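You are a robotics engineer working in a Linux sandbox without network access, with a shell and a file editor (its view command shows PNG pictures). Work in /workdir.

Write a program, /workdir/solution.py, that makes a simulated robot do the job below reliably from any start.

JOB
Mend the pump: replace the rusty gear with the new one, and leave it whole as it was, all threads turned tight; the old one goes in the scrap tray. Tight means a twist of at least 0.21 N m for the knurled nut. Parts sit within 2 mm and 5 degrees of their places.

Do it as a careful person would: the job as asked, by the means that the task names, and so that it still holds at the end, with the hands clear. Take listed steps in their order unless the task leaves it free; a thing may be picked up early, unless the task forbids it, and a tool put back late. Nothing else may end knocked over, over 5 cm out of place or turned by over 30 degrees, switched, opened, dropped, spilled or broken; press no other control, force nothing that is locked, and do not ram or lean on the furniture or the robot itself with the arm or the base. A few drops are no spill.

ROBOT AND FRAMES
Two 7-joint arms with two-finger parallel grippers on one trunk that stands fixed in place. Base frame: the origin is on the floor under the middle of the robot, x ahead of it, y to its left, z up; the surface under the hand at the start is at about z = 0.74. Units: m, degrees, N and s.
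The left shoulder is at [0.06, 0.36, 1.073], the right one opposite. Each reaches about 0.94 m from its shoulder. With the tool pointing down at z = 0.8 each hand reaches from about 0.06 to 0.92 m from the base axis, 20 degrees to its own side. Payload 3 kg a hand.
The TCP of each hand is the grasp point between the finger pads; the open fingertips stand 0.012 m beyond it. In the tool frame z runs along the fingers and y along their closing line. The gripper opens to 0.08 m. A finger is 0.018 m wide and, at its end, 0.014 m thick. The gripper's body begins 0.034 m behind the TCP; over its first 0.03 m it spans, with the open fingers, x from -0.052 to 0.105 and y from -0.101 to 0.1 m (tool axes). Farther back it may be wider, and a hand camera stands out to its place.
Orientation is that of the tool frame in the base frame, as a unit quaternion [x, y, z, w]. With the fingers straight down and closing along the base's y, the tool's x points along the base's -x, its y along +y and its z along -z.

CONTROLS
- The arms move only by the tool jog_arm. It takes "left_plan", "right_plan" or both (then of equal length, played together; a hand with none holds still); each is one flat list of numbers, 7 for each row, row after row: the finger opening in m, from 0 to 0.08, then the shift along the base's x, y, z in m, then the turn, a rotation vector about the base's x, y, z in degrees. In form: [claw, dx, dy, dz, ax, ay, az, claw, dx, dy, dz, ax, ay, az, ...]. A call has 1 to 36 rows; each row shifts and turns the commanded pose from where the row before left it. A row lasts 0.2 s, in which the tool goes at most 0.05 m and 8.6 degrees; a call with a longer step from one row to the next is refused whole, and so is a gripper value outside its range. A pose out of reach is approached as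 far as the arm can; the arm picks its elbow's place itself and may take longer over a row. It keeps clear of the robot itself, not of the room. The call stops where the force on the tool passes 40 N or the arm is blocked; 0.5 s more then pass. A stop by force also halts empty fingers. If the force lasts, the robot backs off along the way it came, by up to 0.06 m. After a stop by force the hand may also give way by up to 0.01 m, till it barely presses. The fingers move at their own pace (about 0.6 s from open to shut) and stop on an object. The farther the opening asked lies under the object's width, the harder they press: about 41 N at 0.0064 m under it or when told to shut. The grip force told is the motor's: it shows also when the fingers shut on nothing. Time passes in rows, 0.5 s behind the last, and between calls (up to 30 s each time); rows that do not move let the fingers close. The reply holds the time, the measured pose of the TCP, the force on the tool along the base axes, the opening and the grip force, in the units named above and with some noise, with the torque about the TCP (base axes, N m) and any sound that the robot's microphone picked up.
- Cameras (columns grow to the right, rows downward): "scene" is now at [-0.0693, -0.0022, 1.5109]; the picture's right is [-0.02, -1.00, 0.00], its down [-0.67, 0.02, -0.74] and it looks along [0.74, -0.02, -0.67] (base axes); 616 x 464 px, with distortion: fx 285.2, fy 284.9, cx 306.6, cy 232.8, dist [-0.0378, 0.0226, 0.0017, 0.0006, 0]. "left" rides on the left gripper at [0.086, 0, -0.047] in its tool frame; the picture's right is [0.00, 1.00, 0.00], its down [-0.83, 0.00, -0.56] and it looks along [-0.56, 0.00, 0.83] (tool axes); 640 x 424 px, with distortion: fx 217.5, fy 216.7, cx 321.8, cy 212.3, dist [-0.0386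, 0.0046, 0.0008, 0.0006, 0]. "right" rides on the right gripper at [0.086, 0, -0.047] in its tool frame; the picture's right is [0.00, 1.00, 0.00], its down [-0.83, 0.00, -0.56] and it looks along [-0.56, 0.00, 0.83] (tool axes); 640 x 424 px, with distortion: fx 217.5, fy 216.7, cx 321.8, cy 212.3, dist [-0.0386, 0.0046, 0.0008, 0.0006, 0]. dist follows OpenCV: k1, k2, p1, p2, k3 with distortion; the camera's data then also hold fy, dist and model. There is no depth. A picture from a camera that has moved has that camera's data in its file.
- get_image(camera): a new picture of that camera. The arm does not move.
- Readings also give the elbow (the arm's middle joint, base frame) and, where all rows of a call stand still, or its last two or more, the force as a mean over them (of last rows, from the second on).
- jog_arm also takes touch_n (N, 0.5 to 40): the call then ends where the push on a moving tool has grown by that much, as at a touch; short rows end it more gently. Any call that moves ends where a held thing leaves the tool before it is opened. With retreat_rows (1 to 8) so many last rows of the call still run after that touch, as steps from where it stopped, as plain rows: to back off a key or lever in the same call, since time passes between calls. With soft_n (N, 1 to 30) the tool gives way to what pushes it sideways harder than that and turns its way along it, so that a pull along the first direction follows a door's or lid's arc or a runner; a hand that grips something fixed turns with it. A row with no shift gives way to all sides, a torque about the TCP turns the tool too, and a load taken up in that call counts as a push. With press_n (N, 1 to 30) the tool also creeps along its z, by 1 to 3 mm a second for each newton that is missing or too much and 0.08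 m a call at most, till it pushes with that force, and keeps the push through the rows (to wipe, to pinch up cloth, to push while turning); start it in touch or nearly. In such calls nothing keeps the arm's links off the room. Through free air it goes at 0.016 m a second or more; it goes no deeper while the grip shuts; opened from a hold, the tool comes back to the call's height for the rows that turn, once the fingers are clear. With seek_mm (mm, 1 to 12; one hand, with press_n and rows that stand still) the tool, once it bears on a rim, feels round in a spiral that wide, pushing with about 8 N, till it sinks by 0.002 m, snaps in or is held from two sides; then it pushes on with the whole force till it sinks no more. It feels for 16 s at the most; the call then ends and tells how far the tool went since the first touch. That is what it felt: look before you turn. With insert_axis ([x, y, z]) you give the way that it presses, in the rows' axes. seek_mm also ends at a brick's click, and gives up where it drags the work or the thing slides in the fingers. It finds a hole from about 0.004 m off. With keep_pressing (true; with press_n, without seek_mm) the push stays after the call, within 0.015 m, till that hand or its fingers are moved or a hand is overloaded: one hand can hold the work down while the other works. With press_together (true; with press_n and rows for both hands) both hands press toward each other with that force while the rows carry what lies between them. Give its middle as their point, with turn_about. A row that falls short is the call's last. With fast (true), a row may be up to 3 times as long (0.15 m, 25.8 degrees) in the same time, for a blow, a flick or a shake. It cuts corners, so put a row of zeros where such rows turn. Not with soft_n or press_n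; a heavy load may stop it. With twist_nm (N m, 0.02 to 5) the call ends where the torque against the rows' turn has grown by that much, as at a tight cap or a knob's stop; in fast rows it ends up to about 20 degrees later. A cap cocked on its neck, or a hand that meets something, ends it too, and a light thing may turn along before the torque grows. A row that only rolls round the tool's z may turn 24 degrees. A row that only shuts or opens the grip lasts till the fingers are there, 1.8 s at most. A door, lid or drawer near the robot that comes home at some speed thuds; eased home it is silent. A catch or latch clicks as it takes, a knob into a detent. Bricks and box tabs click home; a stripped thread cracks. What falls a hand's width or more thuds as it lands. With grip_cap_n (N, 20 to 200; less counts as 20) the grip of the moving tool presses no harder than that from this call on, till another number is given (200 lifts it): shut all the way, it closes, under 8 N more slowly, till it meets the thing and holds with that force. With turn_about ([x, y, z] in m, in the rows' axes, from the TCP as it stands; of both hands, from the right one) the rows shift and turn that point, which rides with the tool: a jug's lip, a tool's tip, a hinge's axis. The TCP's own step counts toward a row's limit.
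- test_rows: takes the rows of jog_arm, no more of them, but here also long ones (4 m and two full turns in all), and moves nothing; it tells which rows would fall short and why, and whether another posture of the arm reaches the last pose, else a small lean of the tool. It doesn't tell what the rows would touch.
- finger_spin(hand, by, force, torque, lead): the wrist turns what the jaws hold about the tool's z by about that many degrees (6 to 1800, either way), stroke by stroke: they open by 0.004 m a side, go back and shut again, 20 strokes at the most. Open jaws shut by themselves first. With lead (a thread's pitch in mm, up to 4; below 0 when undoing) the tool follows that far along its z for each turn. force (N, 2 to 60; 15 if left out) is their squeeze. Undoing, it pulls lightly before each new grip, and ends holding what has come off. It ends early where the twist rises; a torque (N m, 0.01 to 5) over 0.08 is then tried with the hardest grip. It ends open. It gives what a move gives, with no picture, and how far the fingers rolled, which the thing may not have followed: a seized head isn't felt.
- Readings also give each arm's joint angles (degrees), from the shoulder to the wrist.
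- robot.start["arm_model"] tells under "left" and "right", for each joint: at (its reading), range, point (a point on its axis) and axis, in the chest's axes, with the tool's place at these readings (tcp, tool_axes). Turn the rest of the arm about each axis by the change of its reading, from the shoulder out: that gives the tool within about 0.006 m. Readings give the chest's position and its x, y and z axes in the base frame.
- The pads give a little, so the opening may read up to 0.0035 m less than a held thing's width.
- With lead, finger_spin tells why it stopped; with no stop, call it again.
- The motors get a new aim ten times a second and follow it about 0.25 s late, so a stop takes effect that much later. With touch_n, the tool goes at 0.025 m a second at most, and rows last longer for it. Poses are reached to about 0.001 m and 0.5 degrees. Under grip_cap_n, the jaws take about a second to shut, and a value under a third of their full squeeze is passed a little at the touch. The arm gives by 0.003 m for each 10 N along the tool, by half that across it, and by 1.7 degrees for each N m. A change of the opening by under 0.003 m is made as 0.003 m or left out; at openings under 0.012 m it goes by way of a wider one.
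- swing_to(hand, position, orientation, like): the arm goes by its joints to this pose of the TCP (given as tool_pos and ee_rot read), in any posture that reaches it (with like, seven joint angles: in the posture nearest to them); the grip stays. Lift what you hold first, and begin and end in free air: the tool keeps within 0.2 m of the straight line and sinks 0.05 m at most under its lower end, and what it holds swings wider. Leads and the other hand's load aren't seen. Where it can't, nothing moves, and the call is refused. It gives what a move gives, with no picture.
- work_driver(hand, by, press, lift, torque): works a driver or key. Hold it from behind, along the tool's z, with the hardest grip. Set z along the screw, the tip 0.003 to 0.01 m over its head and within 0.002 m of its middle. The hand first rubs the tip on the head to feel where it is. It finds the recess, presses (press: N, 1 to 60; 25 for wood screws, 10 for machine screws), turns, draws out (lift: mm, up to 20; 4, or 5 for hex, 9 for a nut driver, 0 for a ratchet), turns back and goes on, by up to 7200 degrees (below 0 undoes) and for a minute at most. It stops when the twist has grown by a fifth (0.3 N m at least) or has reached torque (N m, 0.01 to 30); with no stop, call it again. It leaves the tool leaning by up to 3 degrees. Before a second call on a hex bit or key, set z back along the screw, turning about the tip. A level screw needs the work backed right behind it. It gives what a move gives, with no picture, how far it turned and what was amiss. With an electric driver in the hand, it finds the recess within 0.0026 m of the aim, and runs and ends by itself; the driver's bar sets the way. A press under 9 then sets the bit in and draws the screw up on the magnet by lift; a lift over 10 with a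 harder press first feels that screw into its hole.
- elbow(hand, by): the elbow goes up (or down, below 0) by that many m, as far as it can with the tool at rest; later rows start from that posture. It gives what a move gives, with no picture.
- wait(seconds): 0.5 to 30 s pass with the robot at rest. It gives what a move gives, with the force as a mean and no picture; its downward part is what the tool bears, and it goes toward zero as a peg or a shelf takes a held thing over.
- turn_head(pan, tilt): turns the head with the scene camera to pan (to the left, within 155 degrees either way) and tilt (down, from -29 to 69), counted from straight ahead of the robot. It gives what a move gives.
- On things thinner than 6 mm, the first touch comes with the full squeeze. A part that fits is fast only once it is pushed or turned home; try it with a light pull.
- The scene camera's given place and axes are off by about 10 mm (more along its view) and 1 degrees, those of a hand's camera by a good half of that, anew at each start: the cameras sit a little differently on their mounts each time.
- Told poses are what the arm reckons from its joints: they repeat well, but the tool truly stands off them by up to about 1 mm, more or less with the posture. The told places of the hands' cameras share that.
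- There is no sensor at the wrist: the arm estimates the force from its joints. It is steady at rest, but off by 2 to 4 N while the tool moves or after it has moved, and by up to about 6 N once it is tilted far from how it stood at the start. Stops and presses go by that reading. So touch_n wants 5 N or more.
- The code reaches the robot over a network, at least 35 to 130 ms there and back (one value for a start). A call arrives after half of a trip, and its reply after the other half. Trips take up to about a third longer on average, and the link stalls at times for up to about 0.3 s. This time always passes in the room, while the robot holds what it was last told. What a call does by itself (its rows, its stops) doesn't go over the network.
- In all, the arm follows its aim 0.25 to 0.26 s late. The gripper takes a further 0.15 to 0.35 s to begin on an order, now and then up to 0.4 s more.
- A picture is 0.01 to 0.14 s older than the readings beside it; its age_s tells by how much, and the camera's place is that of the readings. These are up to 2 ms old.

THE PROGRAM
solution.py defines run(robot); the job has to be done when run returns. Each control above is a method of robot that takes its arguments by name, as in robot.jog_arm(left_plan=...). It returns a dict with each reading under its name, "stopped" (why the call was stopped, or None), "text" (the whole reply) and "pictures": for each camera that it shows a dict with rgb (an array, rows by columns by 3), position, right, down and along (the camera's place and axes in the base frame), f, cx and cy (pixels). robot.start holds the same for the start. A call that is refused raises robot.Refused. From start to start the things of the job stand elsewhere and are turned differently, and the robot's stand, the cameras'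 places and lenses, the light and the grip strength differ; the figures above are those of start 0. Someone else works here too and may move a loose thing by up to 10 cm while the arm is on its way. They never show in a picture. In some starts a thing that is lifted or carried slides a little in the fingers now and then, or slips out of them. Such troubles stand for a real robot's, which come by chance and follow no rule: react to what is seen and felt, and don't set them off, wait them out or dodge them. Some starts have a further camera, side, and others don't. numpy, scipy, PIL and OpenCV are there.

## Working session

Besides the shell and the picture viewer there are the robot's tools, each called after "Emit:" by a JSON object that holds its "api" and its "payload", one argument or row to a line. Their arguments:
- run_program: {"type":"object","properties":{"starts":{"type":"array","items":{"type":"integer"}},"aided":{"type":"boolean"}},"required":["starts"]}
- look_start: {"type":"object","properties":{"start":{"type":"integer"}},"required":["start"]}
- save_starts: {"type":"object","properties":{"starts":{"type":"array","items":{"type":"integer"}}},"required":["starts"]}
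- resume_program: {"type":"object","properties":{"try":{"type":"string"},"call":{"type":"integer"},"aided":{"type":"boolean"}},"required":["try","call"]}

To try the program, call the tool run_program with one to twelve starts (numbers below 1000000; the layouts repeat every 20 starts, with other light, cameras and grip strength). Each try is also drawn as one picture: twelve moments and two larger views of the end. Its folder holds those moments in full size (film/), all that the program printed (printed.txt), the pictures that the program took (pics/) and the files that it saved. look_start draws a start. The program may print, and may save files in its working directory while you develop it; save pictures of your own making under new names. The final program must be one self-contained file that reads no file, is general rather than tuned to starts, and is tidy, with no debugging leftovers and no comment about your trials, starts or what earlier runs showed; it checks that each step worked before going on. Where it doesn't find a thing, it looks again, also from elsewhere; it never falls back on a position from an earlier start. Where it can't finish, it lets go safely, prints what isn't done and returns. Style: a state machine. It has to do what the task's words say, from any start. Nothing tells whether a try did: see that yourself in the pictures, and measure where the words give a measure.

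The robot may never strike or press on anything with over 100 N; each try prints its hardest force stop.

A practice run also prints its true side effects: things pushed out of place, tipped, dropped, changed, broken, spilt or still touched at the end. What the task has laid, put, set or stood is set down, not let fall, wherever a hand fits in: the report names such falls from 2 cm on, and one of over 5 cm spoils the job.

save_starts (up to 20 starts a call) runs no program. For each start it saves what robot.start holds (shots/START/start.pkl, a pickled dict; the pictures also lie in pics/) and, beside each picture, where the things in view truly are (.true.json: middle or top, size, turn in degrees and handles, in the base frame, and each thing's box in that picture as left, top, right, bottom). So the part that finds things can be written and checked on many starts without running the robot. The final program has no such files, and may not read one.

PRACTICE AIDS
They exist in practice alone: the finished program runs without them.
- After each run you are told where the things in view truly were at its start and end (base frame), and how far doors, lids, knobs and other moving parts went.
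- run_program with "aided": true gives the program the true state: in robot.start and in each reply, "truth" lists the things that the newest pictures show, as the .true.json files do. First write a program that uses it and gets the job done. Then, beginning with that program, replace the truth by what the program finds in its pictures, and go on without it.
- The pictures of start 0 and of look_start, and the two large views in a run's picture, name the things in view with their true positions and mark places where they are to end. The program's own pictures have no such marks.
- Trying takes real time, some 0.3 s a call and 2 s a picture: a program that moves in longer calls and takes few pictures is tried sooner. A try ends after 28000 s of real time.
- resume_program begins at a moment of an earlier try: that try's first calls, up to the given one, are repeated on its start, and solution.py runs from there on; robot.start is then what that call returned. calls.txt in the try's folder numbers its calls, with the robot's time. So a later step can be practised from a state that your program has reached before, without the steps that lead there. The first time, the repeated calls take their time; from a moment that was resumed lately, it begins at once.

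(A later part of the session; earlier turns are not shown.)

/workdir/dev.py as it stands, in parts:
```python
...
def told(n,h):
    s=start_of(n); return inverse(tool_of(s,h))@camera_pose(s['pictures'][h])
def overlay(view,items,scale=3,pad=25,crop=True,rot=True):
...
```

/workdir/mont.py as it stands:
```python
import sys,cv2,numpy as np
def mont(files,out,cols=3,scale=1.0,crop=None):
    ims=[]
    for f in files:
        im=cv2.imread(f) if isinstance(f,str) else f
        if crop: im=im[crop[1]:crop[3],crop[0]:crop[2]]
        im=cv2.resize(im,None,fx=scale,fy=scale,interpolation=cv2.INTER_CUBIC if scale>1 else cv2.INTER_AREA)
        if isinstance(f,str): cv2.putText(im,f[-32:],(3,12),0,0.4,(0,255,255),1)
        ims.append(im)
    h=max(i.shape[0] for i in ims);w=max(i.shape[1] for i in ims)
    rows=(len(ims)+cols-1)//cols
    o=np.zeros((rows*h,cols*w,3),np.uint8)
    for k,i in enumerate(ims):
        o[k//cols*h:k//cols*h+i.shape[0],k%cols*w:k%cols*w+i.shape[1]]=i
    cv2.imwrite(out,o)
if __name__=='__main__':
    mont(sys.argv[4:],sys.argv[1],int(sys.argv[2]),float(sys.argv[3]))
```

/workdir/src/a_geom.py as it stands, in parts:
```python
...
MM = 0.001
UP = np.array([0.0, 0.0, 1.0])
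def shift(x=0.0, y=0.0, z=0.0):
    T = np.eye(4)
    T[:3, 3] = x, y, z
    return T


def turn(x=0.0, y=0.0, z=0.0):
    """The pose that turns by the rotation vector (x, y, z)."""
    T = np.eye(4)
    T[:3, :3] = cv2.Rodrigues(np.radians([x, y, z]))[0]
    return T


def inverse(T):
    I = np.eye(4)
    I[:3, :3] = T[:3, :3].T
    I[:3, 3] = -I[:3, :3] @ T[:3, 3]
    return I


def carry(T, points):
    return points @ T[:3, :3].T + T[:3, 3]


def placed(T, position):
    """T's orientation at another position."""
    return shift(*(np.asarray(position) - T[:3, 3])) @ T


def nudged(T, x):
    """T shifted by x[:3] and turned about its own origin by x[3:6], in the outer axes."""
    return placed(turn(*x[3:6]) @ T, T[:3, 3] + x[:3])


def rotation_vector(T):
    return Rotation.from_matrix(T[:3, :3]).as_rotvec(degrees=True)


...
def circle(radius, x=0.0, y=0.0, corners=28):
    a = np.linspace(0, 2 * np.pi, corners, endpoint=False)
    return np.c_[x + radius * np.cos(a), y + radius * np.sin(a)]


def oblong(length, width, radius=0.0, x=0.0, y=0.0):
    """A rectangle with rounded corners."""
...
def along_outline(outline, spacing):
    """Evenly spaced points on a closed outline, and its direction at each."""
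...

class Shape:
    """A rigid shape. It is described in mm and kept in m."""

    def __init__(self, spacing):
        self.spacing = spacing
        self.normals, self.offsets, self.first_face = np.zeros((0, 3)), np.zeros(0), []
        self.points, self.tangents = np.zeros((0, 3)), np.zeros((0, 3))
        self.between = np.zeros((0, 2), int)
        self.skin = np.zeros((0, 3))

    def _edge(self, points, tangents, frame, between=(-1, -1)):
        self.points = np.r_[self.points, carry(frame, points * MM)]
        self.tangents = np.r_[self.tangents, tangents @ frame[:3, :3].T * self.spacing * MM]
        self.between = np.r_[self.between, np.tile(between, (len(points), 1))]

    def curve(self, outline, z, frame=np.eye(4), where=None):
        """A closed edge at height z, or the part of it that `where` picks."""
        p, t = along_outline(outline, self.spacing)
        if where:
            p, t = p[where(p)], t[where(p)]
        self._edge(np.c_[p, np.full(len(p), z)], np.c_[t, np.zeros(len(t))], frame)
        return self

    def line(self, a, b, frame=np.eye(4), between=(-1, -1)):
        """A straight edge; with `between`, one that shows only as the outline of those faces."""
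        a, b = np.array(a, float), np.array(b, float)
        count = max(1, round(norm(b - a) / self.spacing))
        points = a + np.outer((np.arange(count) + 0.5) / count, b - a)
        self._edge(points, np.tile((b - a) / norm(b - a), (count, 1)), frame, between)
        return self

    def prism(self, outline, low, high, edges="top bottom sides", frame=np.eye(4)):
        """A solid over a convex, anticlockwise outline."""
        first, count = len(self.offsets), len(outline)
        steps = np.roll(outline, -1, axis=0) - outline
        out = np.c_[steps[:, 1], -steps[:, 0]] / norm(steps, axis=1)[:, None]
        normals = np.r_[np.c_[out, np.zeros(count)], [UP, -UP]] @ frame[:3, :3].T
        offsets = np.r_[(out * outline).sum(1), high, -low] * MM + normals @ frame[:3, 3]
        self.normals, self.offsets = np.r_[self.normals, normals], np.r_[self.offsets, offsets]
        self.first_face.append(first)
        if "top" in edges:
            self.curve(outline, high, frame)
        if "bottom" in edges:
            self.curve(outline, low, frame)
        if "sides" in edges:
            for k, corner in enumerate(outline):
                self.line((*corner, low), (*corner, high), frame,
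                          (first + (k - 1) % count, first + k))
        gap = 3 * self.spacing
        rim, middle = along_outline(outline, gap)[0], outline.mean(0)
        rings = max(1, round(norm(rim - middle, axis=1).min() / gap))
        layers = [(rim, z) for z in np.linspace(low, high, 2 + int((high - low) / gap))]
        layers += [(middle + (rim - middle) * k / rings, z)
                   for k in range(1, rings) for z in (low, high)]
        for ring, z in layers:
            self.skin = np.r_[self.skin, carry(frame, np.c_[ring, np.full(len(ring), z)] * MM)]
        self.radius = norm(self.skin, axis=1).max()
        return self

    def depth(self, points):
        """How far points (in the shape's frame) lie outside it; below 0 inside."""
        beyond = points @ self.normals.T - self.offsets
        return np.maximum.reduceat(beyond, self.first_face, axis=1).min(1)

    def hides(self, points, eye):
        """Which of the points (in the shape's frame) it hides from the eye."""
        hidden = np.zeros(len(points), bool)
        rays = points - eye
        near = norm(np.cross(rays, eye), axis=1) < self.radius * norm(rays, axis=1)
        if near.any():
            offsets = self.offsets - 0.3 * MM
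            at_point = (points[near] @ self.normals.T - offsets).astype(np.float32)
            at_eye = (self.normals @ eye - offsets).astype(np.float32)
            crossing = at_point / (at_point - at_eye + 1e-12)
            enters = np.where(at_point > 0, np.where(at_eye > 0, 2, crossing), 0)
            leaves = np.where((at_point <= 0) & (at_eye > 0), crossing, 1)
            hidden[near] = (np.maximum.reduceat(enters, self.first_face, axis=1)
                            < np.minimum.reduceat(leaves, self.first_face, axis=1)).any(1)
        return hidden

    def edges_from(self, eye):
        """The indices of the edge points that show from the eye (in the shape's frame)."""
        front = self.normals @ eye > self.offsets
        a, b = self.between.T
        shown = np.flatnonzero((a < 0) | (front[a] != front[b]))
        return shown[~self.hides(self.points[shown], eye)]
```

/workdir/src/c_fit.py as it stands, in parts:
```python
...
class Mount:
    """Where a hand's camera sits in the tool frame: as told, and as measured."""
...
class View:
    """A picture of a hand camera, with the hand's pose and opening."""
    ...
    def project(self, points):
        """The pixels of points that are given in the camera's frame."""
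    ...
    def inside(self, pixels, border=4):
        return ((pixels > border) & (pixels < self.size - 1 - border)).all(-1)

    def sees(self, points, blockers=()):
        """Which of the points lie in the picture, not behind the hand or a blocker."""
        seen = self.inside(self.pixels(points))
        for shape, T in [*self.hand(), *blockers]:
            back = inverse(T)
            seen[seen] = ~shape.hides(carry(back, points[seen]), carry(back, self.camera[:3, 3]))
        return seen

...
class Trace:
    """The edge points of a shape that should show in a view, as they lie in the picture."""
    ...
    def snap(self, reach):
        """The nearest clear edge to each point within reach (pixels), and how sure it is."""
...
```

View /workdir/v/a.png

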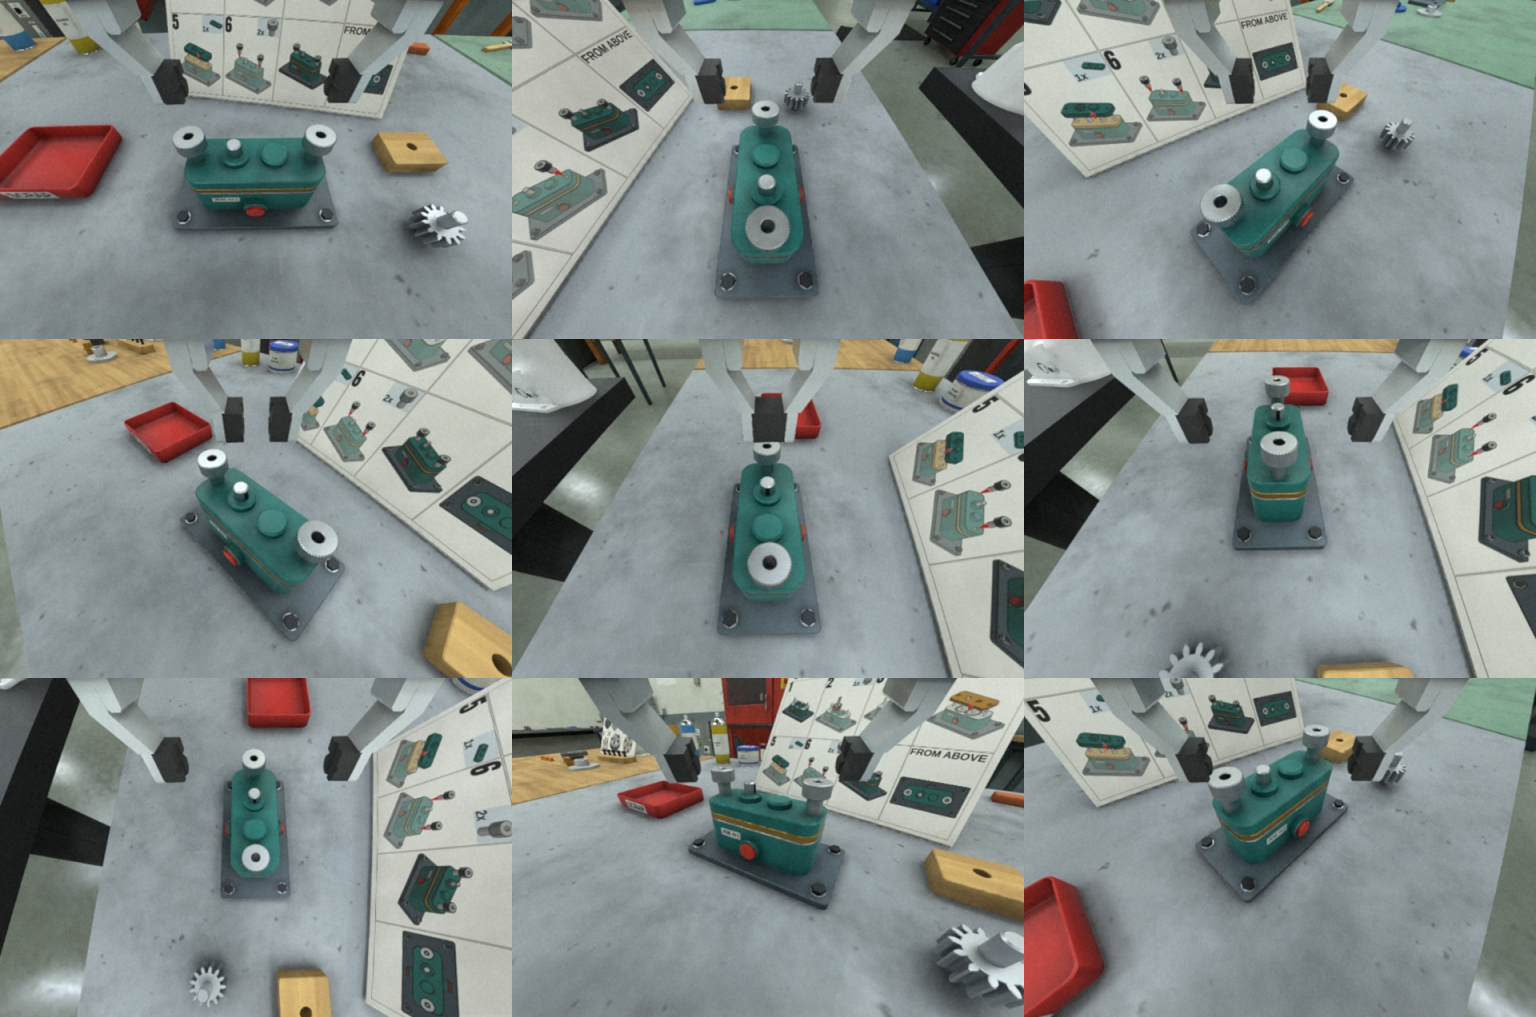

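View /workdir/v/b.png

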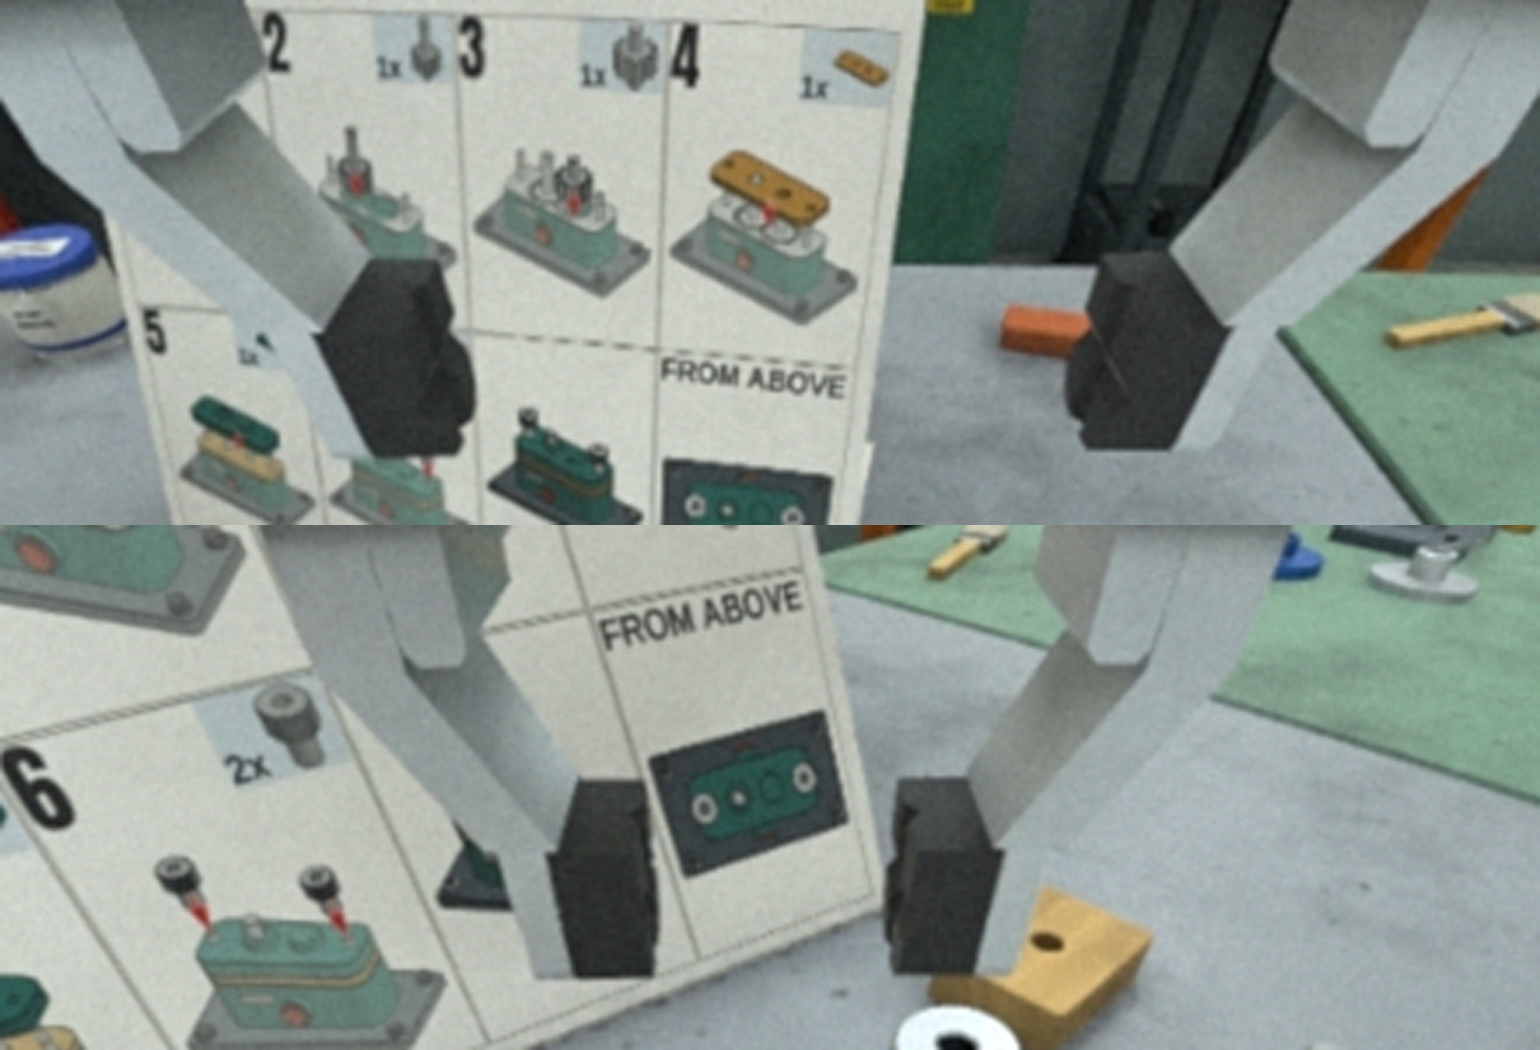

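```bash
cd /workdir && cat > dims.py <<'E'
from dev import *
from mont import mont
import dev
np.set_printoptions(precision=2,suppress=True,linewidth=170)
class ITrace(Trace):
    def __init__(s,view,shape,pose,blockers=()):
        Trace.__init__(s,view,shape,pose,blockers)
        sh=shape.edges_from(inverse(inverse(view.camera)@pose)[:3,3]); s.idx=sh[view.sees(carry(pose,shape.points[sh]),blockers)]
def bundle(build,D,S,groups,items,extra0,extraS,reaches,vs=(.0005,.12)):
    """groups: list of (mount,[views]); items(view,shapes,extra)->[(shape,pose,blockers)]"""
    keys=list(S); views=[v for m,vv in groups for v in vv]
    nd,ne,nm=len(keys),len(extra0),6*len(groups)
    spread=np.r_[[S[k] for k in keys],extraS,np.tile([.005]*3+[1]*3,len(groups)),np.tile([vs[0]]*3+[vs[1]]*3,len(views))]
    x0=np.r_[[D[k] for k in keys],extra0,np.zeros(nm+6*len(views))]; x=x0.copy()
    for g,(m,vv) in enumerate(groups):
        r=inverse(m.told)@m.pose; x[nd+ne+6*g:nd+ne+6*g+6]=np.r_[r[:3,3],rotation_vector(r)]
    for v in views:
        if not hasattr(v,'tool0'): v.tool0=v.tool.copy()
    def setv(x,v,g,i):
        v.mount.pose=v.mount.told@nudged(np.eye(4),x[nd+ne+6*g:][:6]); v.tool=nudged(v.tool0,x[nd+ne+nm+6*i:][:6])
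    for reach in reaches:
        sh=build({**D,**dict(zip(keys,x))}); shs=[]
        for j,k in enumerate(keys):
            for sg in (1,-1):
                s2=build({**D,**dict(zip(keys,x)),k:x[j]+sg*1e-4*S[k]})
                if all(len(s2[n].points)==len(sh[n].points) for n in sh): break
            shs.append((s2,sg))
        J=[];M=[];W=[];i=0
        for g,(m,vv) in enumerate(groups):
            for v in vv:
                setv(x,v,g,i); it=items(v,sh,x[nd:nd+ne]); tr=[ITrace(v,*a) for a in it]; sn=[t.snap(reach) for t in tr]
                def miss(shp,xx):
                    setv(xx,v,g,i); C=inverse(v.camera)
                    return np.concatenate([((v.project(carry(C@a[1],a[0].points[t.idx]))-s[0])*t.normals).sum(1) for a,t,s in zip(items(v,shp,xx[nd:nd+ne]),tr,sn)])
                m0=miss(sh,x); Jv=np.zeros((len(m0),len(x)),np.float32)
                for j,(s2,sg) in enumerate(shs): Jv[:,j]=(miss(s2,x)-m0)*1e4*sg
                for j in [*range(nd,nd+ne),*range(nd+ne+6*g,nd+ne+6*g+6),*range(nd+ne+nm+6*i,nd+ne+nm+6*i+6)]:
                    xx=x.copy(); xx[j]+=1e-4*spread[j]; Jv[:,j]=(miss(sh,xx)-m0)*1e4
                J.append(Jv);M.append(m0);W.append(np.concatenate([t.weights*s[1] for t,s in zip(tr,sn)])/3); i+=1
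        J=np.concatenate(J);M=np.concatenate(M);W=np.concatenate(W); step=np.zeros(len(x))
        for _ in range(4):
            w=W/(1+((M+J@step)/(0.35*reach))**2)**2; JW=J.T*w.astype(np.float32)
            step=-np.linalg.solve(JW@J+np.eye(len(x)),JW@M+(x-x0)/spread)
        x=x+step*spread
    i=0
    for g,(m,vv) in enumerate(groups):
        for v in vv: setv(x,v,g,i); i+=1
    print('rms',np.sqrt((w*(M+J@step)**2).sum()/w.sum()))
    D={**D,**dict(zip(keys,x))}
    print({k:round(float(D[k]),2) for k in keys})
    return D,x[nd:nd+ne],x[nd+ne:nd+ne+nm].reshape(-1,6),x[nd+ne+nm:].reshape(-1,6)
def together(L): return [(s,T,L[:i]+L[i+1:]) for i,(s,T) in enumerate(L)]
E
cat > t_fit2.py <<'E'
from dims import *
D=dict(bl=204,bw=106,bh=8,br=6,bx=90,by=41,wr=8.5,wz=9.5,fl=140,fw=58,fr=16,z1=54,z2=62,z3=76,cl=140,cw=58,cr=16,sr=13,z4=84,hr=14,n1=94,n2=108,nr=7.5,nh=4.5,pz=28,pr=12,py=36,qr=9.5,qy=39,dr=7,dz=98,
       pt=9,pt2=9.5,px=9,px2=9,pz0=-8,pz1=12)
S={k:2. for k in D}
for k in ('fl','fw','z2','n2'): S[k]=.1
for k in ('bl','bw','bx','by','fr','cr','pz','py','qy'): S[k]=4
S['px']=S['px2']=.3;S['pz1']=.5
def build(d):
    g=type('d',(),d); F=oblong(g.fl,g.fw,g.fr)
    c=Shape(2.5).prism(oblong(g.bl,g.bw,g.br),0,g.bh).prism(F,g.bh,g.z1).prism(F,g.z1,g.z2,'top sides').prism(F,g.z2,g.z3,'sides').curve(oblong(g.cl,g.cw,g.cr),g.z3+.01)
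    for x in (-1,1):
        c.prism(circle(g.pr),29,g.py,'top sides',shift(z=g.pz*MM)@turn(x=90*x)).prism(circle(g.qr),g.py,g.qy,'top',shift(z=g.pz*MM)@turn(x=90*x))
        for y in (-1,1): c.prism(circle(g.wr,x*g.bx,y*g.by),g.bh,g.wz,'top').prism(circle(6.5,x*g.bx,y*g.by),g.bh,g.wz+5,'')
        c.prism(circle(g.sr,x*19.5),g.z3,g.z4)
    c.prism(circle(g.dr,19.5),g.z4,g.dz,'top sides')
    n=Shape(1.3).prism(circle(g.nr),g.z3,g.n1,'bottom sides').prism(circle(g.hr),g.n1,g.n2).curve(circle(g.nh),g.n2)
    p=Shape(.8).line((g.px,.5,g.pz1),(g.px,8.5,g.pz1)).line((g.px,g.pt,11.5),(g.px,g.pt2,-7.5)).line((8.5,g.pt2,g.pz0),(-8.5,g.pt2,g.pz0)).line((-g.px2,1,g.pz0),(-g.px2,8.5,g.pz0))
    p.prism(oblong(1,1),0,1,'')
    return dict(c=c,n=n,p=p)
MIR=np.diag([1,-1,1,1.])
def items(v,sh,e):
    L=together([(sh['c'],v.P),(sh['n'],v.P@shift(.058)),(sh['n'],v.P@shift(-.058))])
    return L+[(sh['p'],v.tool@m@shift(y=v.gap/2),()) for m in (np.eye(4),MIR)]
dev.hand_parts=lambda gap:[(HIDE,turn(z=a)@shift(y=gap/2)) for a in (0,180)]
HIDE=Shape(5).prism(oblong(16,8,y=4.5),-7,11,'').prism(oblong(16,20,y=20),-30,-9,'')
groups=[]
for n,p in ((2,(.63,-.1)),(7,(.73,-.1)),(13,(.68,0)),(11,(.63,-.1))):
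    s,log=pickle.load(open(f'runs/012_start{n}/log.pkl','rb')); m=Mount(told(n,'right')); vv=[]
    for l in log[:13]:
        v=View(l['pic'],m,l['after']['right_finger_gap']); v.cam_told=v.tool.copy(); v.tool=placed(v.tool,l['after']['right_tool_pos']); v.P=shift(*p,.74)@turn(z=90); vv.append(v)
    sh=build(D)
    def scene(x):
        m.pose=m.told@nudged(np.eye(4),x); return [(v,*a) for v in vv for a in items(v,sh,None)[:3]]
    print(fit(scene,np.zeros(6),[.005]*3+[1]*3,(9,9,7,5,3))*[1e3,1e3,1e3,1,1,1])
    groups.append((m,vv))
D,e,ms,vs=bundle(build,D,S,groups,items,[],[],(6,5,4,3,2,1.5,1.5))
print(ms*[1e3,1e3,1e3,1,1,1])
i=0
for m,vv in groups:
    o=vs[i:i+13]; i+=13
    c=np.array([(v.tool-v.cam_told)[:3,3] for v in vv])*1e3
    print('true-toldtool',o[:,:3].mean(0)*1e3,o[:,:3].std(0)*1e3,'rot sd',o[:,3:].std(0),' true-toldcam',c.mean(0),c.std(0))
pickle.dump((D,[m.pose for m,_ in groups]),open('dims1.pkl','wb'))
sh=build(D)
mont([overlay(groups[0][1][i],items(groups[0][1][i],sh,None),3) for i in (1,4,11,9)],'v/a.png',2,.9)
E
time python3 t_fit2.py
```

```text
[ 2.75 -2.28 -1.86  0.15 -0.38  0.81]
[ 1.85  2.51 -3.82  0.24 -0.24 -0.  ]
[-0.22  0.3   1.73  0.4  -0.42  1.08]
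[-0.77 -0.49 -1.47 -0.41 -0.05  0.04]
rms 0.24884682322793458
{'bl': 200.66, 'bw': 104.57, 'bh': 8.43, 'br': 6.55, 'bx': 86.06, 'by': 39.02, 'wr': 6.29, 'wz': 11.93, 'fl': 139.91, 'fw': 57.59, 'fr': 16.12, 'z1': 51.96, 'z2': 62.57, 'z3': 75.06, 'cl': 140.02, 'cw': 57.86, 'cr': 15.68, 'sr': 13.65, 'z4': 81.68, 'hr': 13.76, 'n1': 95.01, 'n2': 107.66, 'nr': 7.85, 'nh': 4.31, 'pz': 28.27, 'pr': 12.47, 'py': 38.08, 'qr': 12.42, 'qy': 38.08, 'dr': 6.89, 'dz': 96.54, 'pt': 9.27, 'pt2': 9.46, 'px': 8.84, 'px2': 9.17, 'pz0': -4.78, 'pz1': 12.45}
[[ 2.51 -3.14 -0.55 -0.07 -0.31  0.77]
 [ 1.77  1.09 -2.2  -0.11 -0.21 -0.02]
 [-0.16 -0.98  2.91  0.11 -0.45  1.01]
 [-0.74 -1.75 -0.44 -0.73 -0.05  0.01]]
true-toldtool [ 0.05 -0.53 -0.02] [0.14 0.22 0.18] rot sd [0.02 0.05 0.03]  true-toldcam [ 0.74 -0.26  0.2 ] [0.63 0.59 0.35]
true-toldtool [ 0.2  -0.06  0.02] [0.13 0.14 0.15] rot sd [0.03 0.03 0.03]  true-toldcam [0.11 0.53 0.08] [0.71 0.71 0.11]
true-toldtool [-0.12 -0.51  0.06] [0.25 0.31 0.16] rot sd [0.04 0.05 0.05]  true-toldcam [ 0.55 -0.01  0.05] [0.77 0.78 0.18]
true-toldtool [-0.06 -0.14 -0.11] [0.11 0.13 0.2 ] rot sd [0.02 0.05 0.02]  true-toldcam [-0.76 -0.61 -0.09] [0.77 0.7  0.22]
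real	0m40.509s
user	1m5.603s
sys	0m5.691s
```

View /workdir/v/a.png

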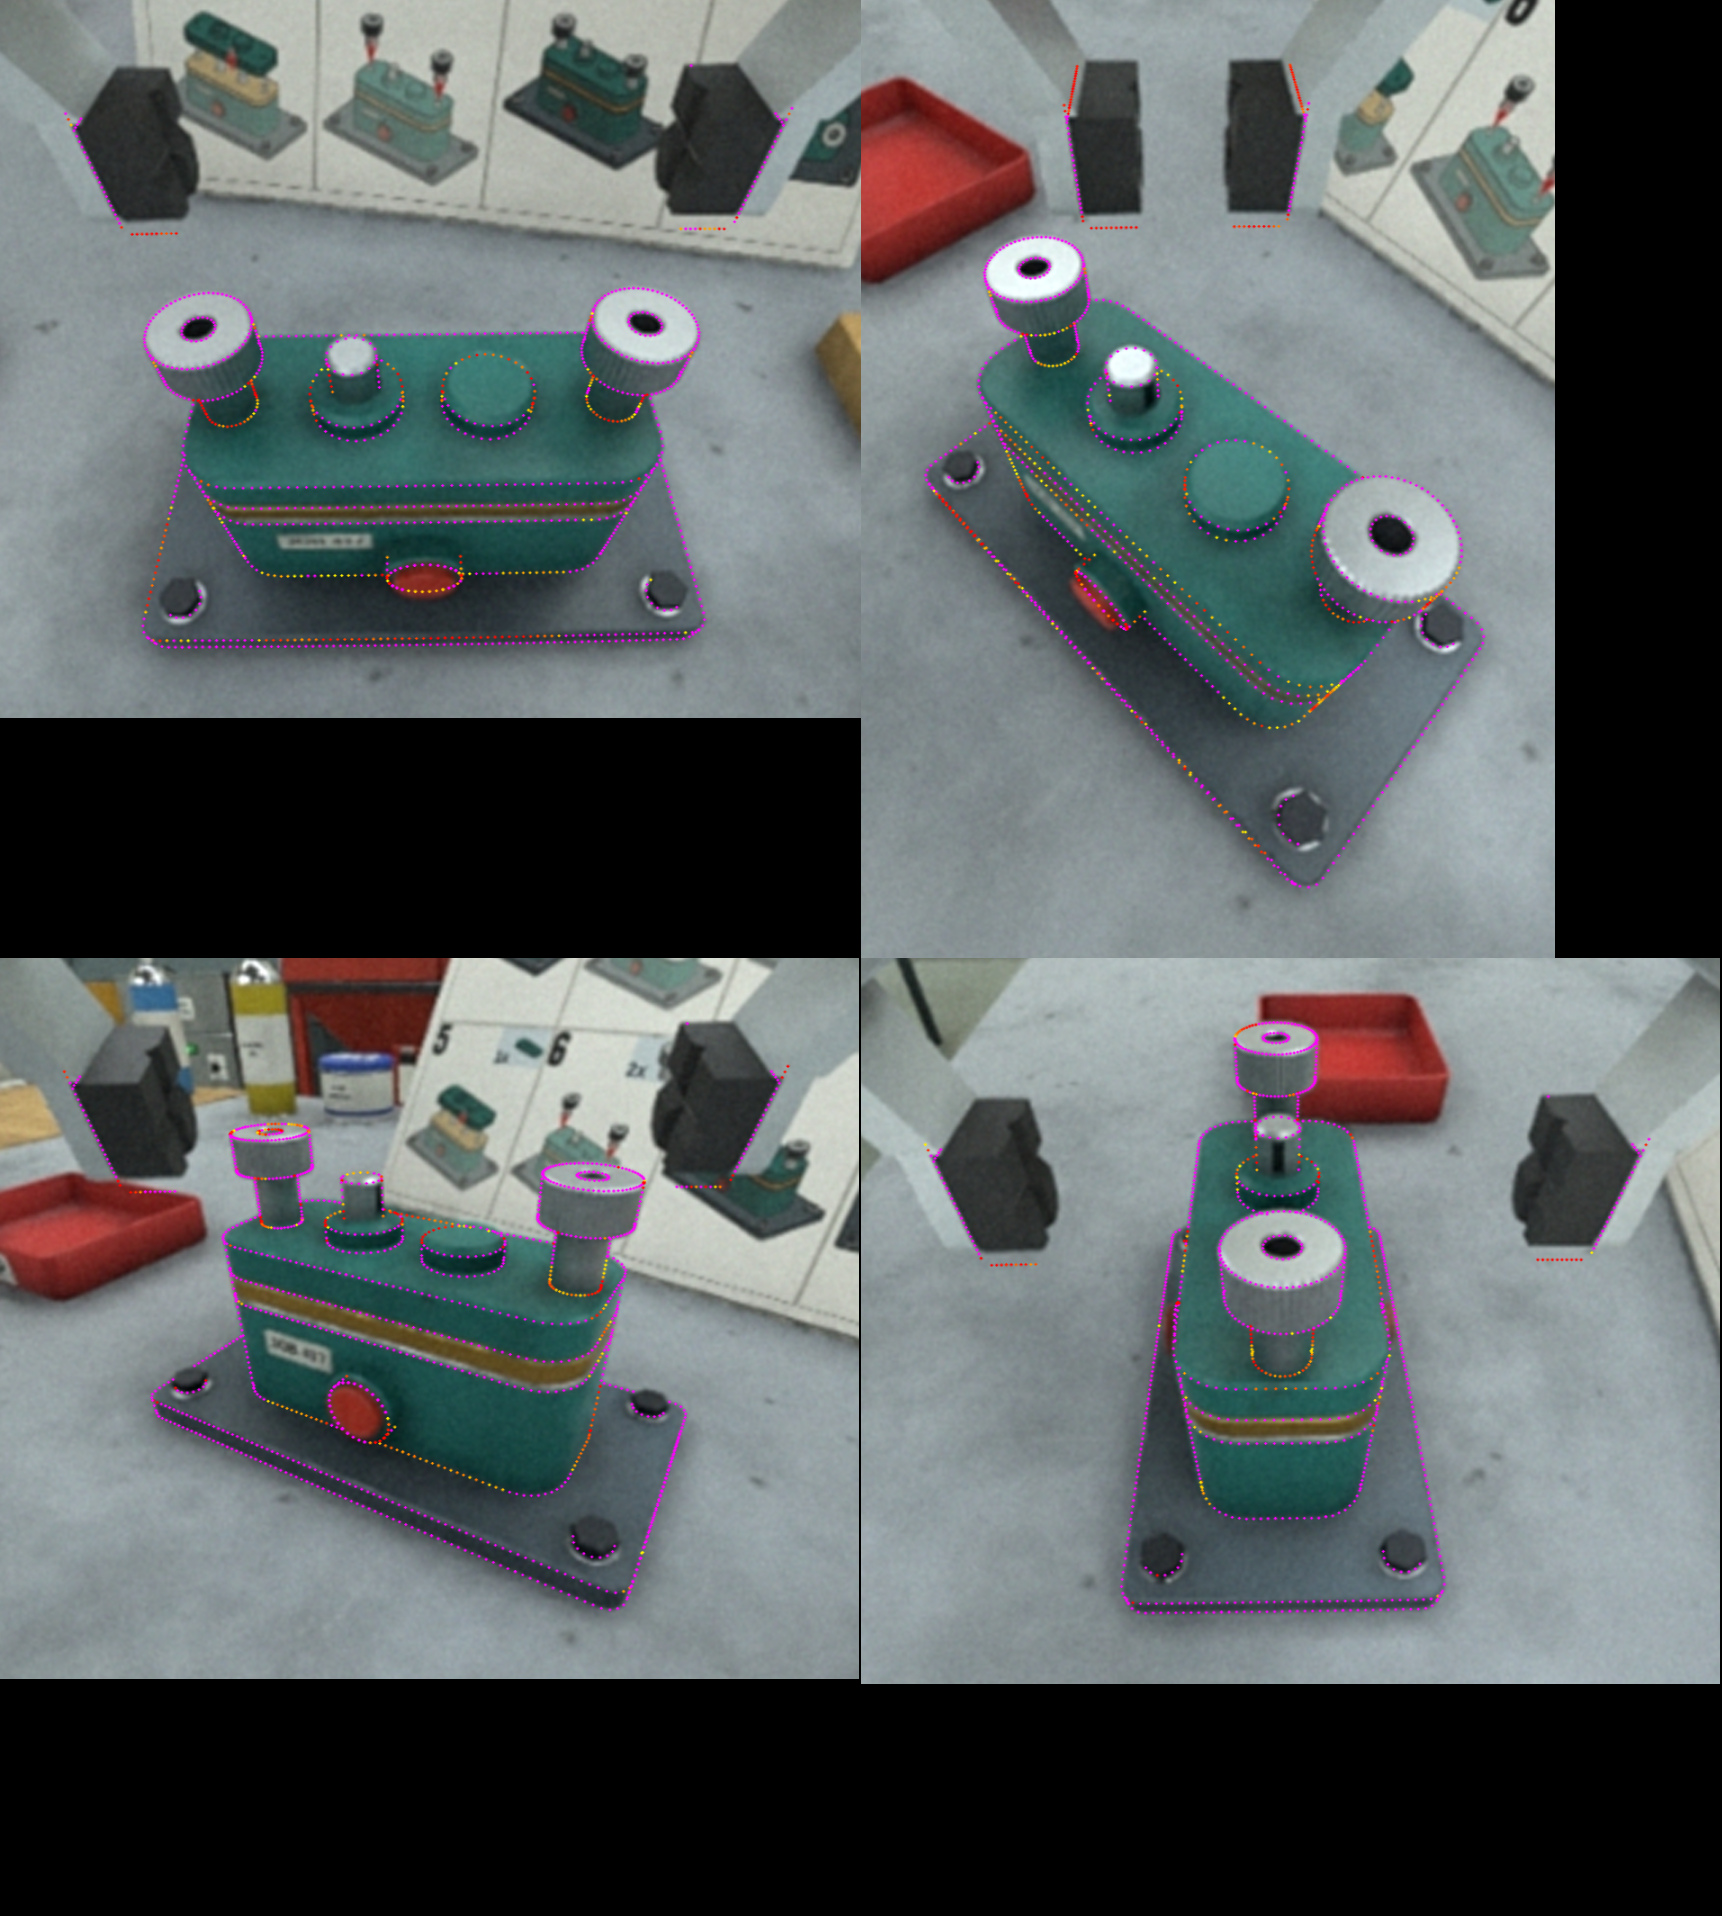

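```bash
cd /workdir && python3 - <<'E'
s=open('src/a_geom.py').read()
i=s.index('class Shape:')
s=s[:i]+'''class Shape:
    """A rigid shape. It is described in mm and kept in m.

    Each edge point has two normals; it shows where the eye is on the same side of both.
    """

    def __init__(self, spacing):
        self.spacing = spacing
        self.normals, self.offsets, self.first_face = np.zeros((0, 3)), np.zeros(0), []
        self.points, self.tangents = np.zeros((0, 3)), np.zeros((0, 3))
        self.facing = np.zeros((0, 2, 3))
        self.skin = np.zeros((0, 3))
        self.radius = 0.0

    def _edge(self, points, tangents, facing, frame):
        axes = frame[:3, :3].T
        self.points = np.r_[self.points, carry(frame, points * MM)]
        self.tangents = np.r_[self.tangents, tangents @ axes * self.spacing * MM]
        self.facing = np.r_[self.facing, np.broadcast_to(facing, (len(points), 2, 3)) @ axes]
        return self

    def curve(self, outline, z, side=0, frame=np.eye(4), where=None):
        """A closed edge at height z. Side 1 keeps its near side alone, -1 its far side."""
        p, t = along_outline(outline, self.spacing)
        if where:
            p, t = p[where(p)], t[where(p)]
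        t = np.c_[t, np.zeros(len(t))]
        facing = np.stack([side * np.cross(t, UP), np.tile(UP, (len(t), 1))], 1)
        return self._edge(np.c_[p, np.full(len(p), z)], t, facing, frame)

    def line(self, a, b, frame=np.eye(4), facing=0.0):
        a, b = np.array(a, float), np.array(b, float)
        count = max(1, round(norm(b - a) / self.spacing))
        points = a + np.outer((np.arange(count) + 0.5) / count, b - a)
        return self._edge(points, np.tile((b - a) / norm(b - a), (count, 1)), facing, frame)

    def prism(self, outline, low, high, edges="", frame=np.eye(4)):
        """A solid over a convex, anticlockwise outline, with the edges that are named."""
        steps = np.roll(outline, -1, axis=0) - outline
        out = np.c_[steps[:, 1], -steps[:, 0], 0 * steps[:, 0]] / norm(steps, axis=1)[:, None]
        normals = np.r_[out, [UP, -UP]] @ frame[:3, :3].T
        offsets = np.r_[(out[:, :2] * outline).sum(1), high, -low] * MM + normals @ frame[:3, 3]
        self.first_face.append(len(self.offsets))
        self.normals, self.offsets = np.r_[self.normals, normals], np.r_[self.offsets, offsets]
        if "top" in edges:
            self.curve(outline, high, frame=frame)
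        if "bottom" in edges:
            self.curve(outline, low, frame=frame)
        if "sides" in edges:
            for k, corner in enumerate(outline):
                self.line((*corner, low), (*corner, high), frame, (out[k - 1], -out[k]))
        gap = 3 * self.spacing
        rim, middle = np.r_[along_outline(outline, gap)[0]], outline.mean(0)
        rings = max(1, round(norm(rim - middle, axis=1).min() / gap))
        layers = [(rim, z) for z in np.linspace(low, high, 2 + int((high - low) / gap))]
        layers += [(middle + (rim - middle) * k / rings, z)
                   for k in range(1, rings) for z in (low, high)]
        for ring, z in layers:
            self.skin = np.r_[self.skin, carry(frame, np.c_[ring, np.full(len(ring), z)] * MM)]
        self.radius = norm(self.skin, axis=1).max()
        return self

    def depth(self, points):
        """How far points (in the shape's frame) lie outside it; below 0 inside."""
        beyond = points @ self.normals.T - self.offsets
        return np.maximum.reduceat(beyond, self.first_face, axis=1).min(1)

    def hides(self, points, eye):
        """Which of the points (in the shape's frame) it hides from the eye."""
        hidden = np.zeros(len(points), bool)
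        rays = points - eye
        near = norm(np.cross(rays, eye), axis=1) < self.radius * norm(rays, axis=1)
        if near.any():
            offsets = self.offsets - 0.4 * MM
            at_point = (points[near] @ self.normals.T - offsets).astype(np.float32)
            at_eye = (self.normals @ eye - offsets).astype(np.float32)
            crossing = at_point / (at_point - at_eye + 1e-12)
            enters = np.where(at_point > 0, np.where(at_eye > 0, 2, crossing), 0)
            leaves = np.where((at_point <= 0) & (at_eye > 0), crossing, 1)
            hidden[near] = (np.maximum.reduceat(enters, self.first_face, axis=1)
                            < np.minimum.reduceat(leaves, self.first_face, axis=1)).any(1)
        return hidden

    def edges_from(self, eye):
        """The indices of the edge points that show from the eye (in the shape's frame)."""
        sides = (self.facing * (eye - self.points)[:, None]).sum(2)
        shown = np.flatnonzero(sides[:, 0] * sides[:, 1] >= 0)
        return shown[~self.hides(self.points[shown], eye)]
'''
open('src/a_geom.py','w').write(s)
E
python3 - <<'E'
from dev import *
from mont import mont
def crop(r,n,c,w,h,sc):
    im=cv2.rotate(cv2.imread(glob.glob(f'runs/{r}*/pics/{n:03d}_right.png')[0]),cv2.ROTATE_180)
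    return cv2.resize(im[c[1]-h//2:c[1]+h//2,c[0]-w//2:c[0]+w//2],None,fx=sc,fy=sc,interpolation=cv2.INTER_CUBIC)
print([os.path.basename(f)[:3] for f in sorted(glob.glob('runs/006*/pics/*right.png'))])
mont([crop('006',115,(300,245),240,160,3.3),crop('006',136,(318,130),160,106,5),crop('006',141,(318,200),240,160,3.3),crop('005',96,(290,245),240,160,3.3),crop('006',132,(318,215),120,80,6.6),crop('005',84,(320,160),360,240,2.2)],'v/a.png',2)
E
```

```text
['098', '101', '103', '105', '113', '115', '117', '132', '134', '136', '138', '141']
```

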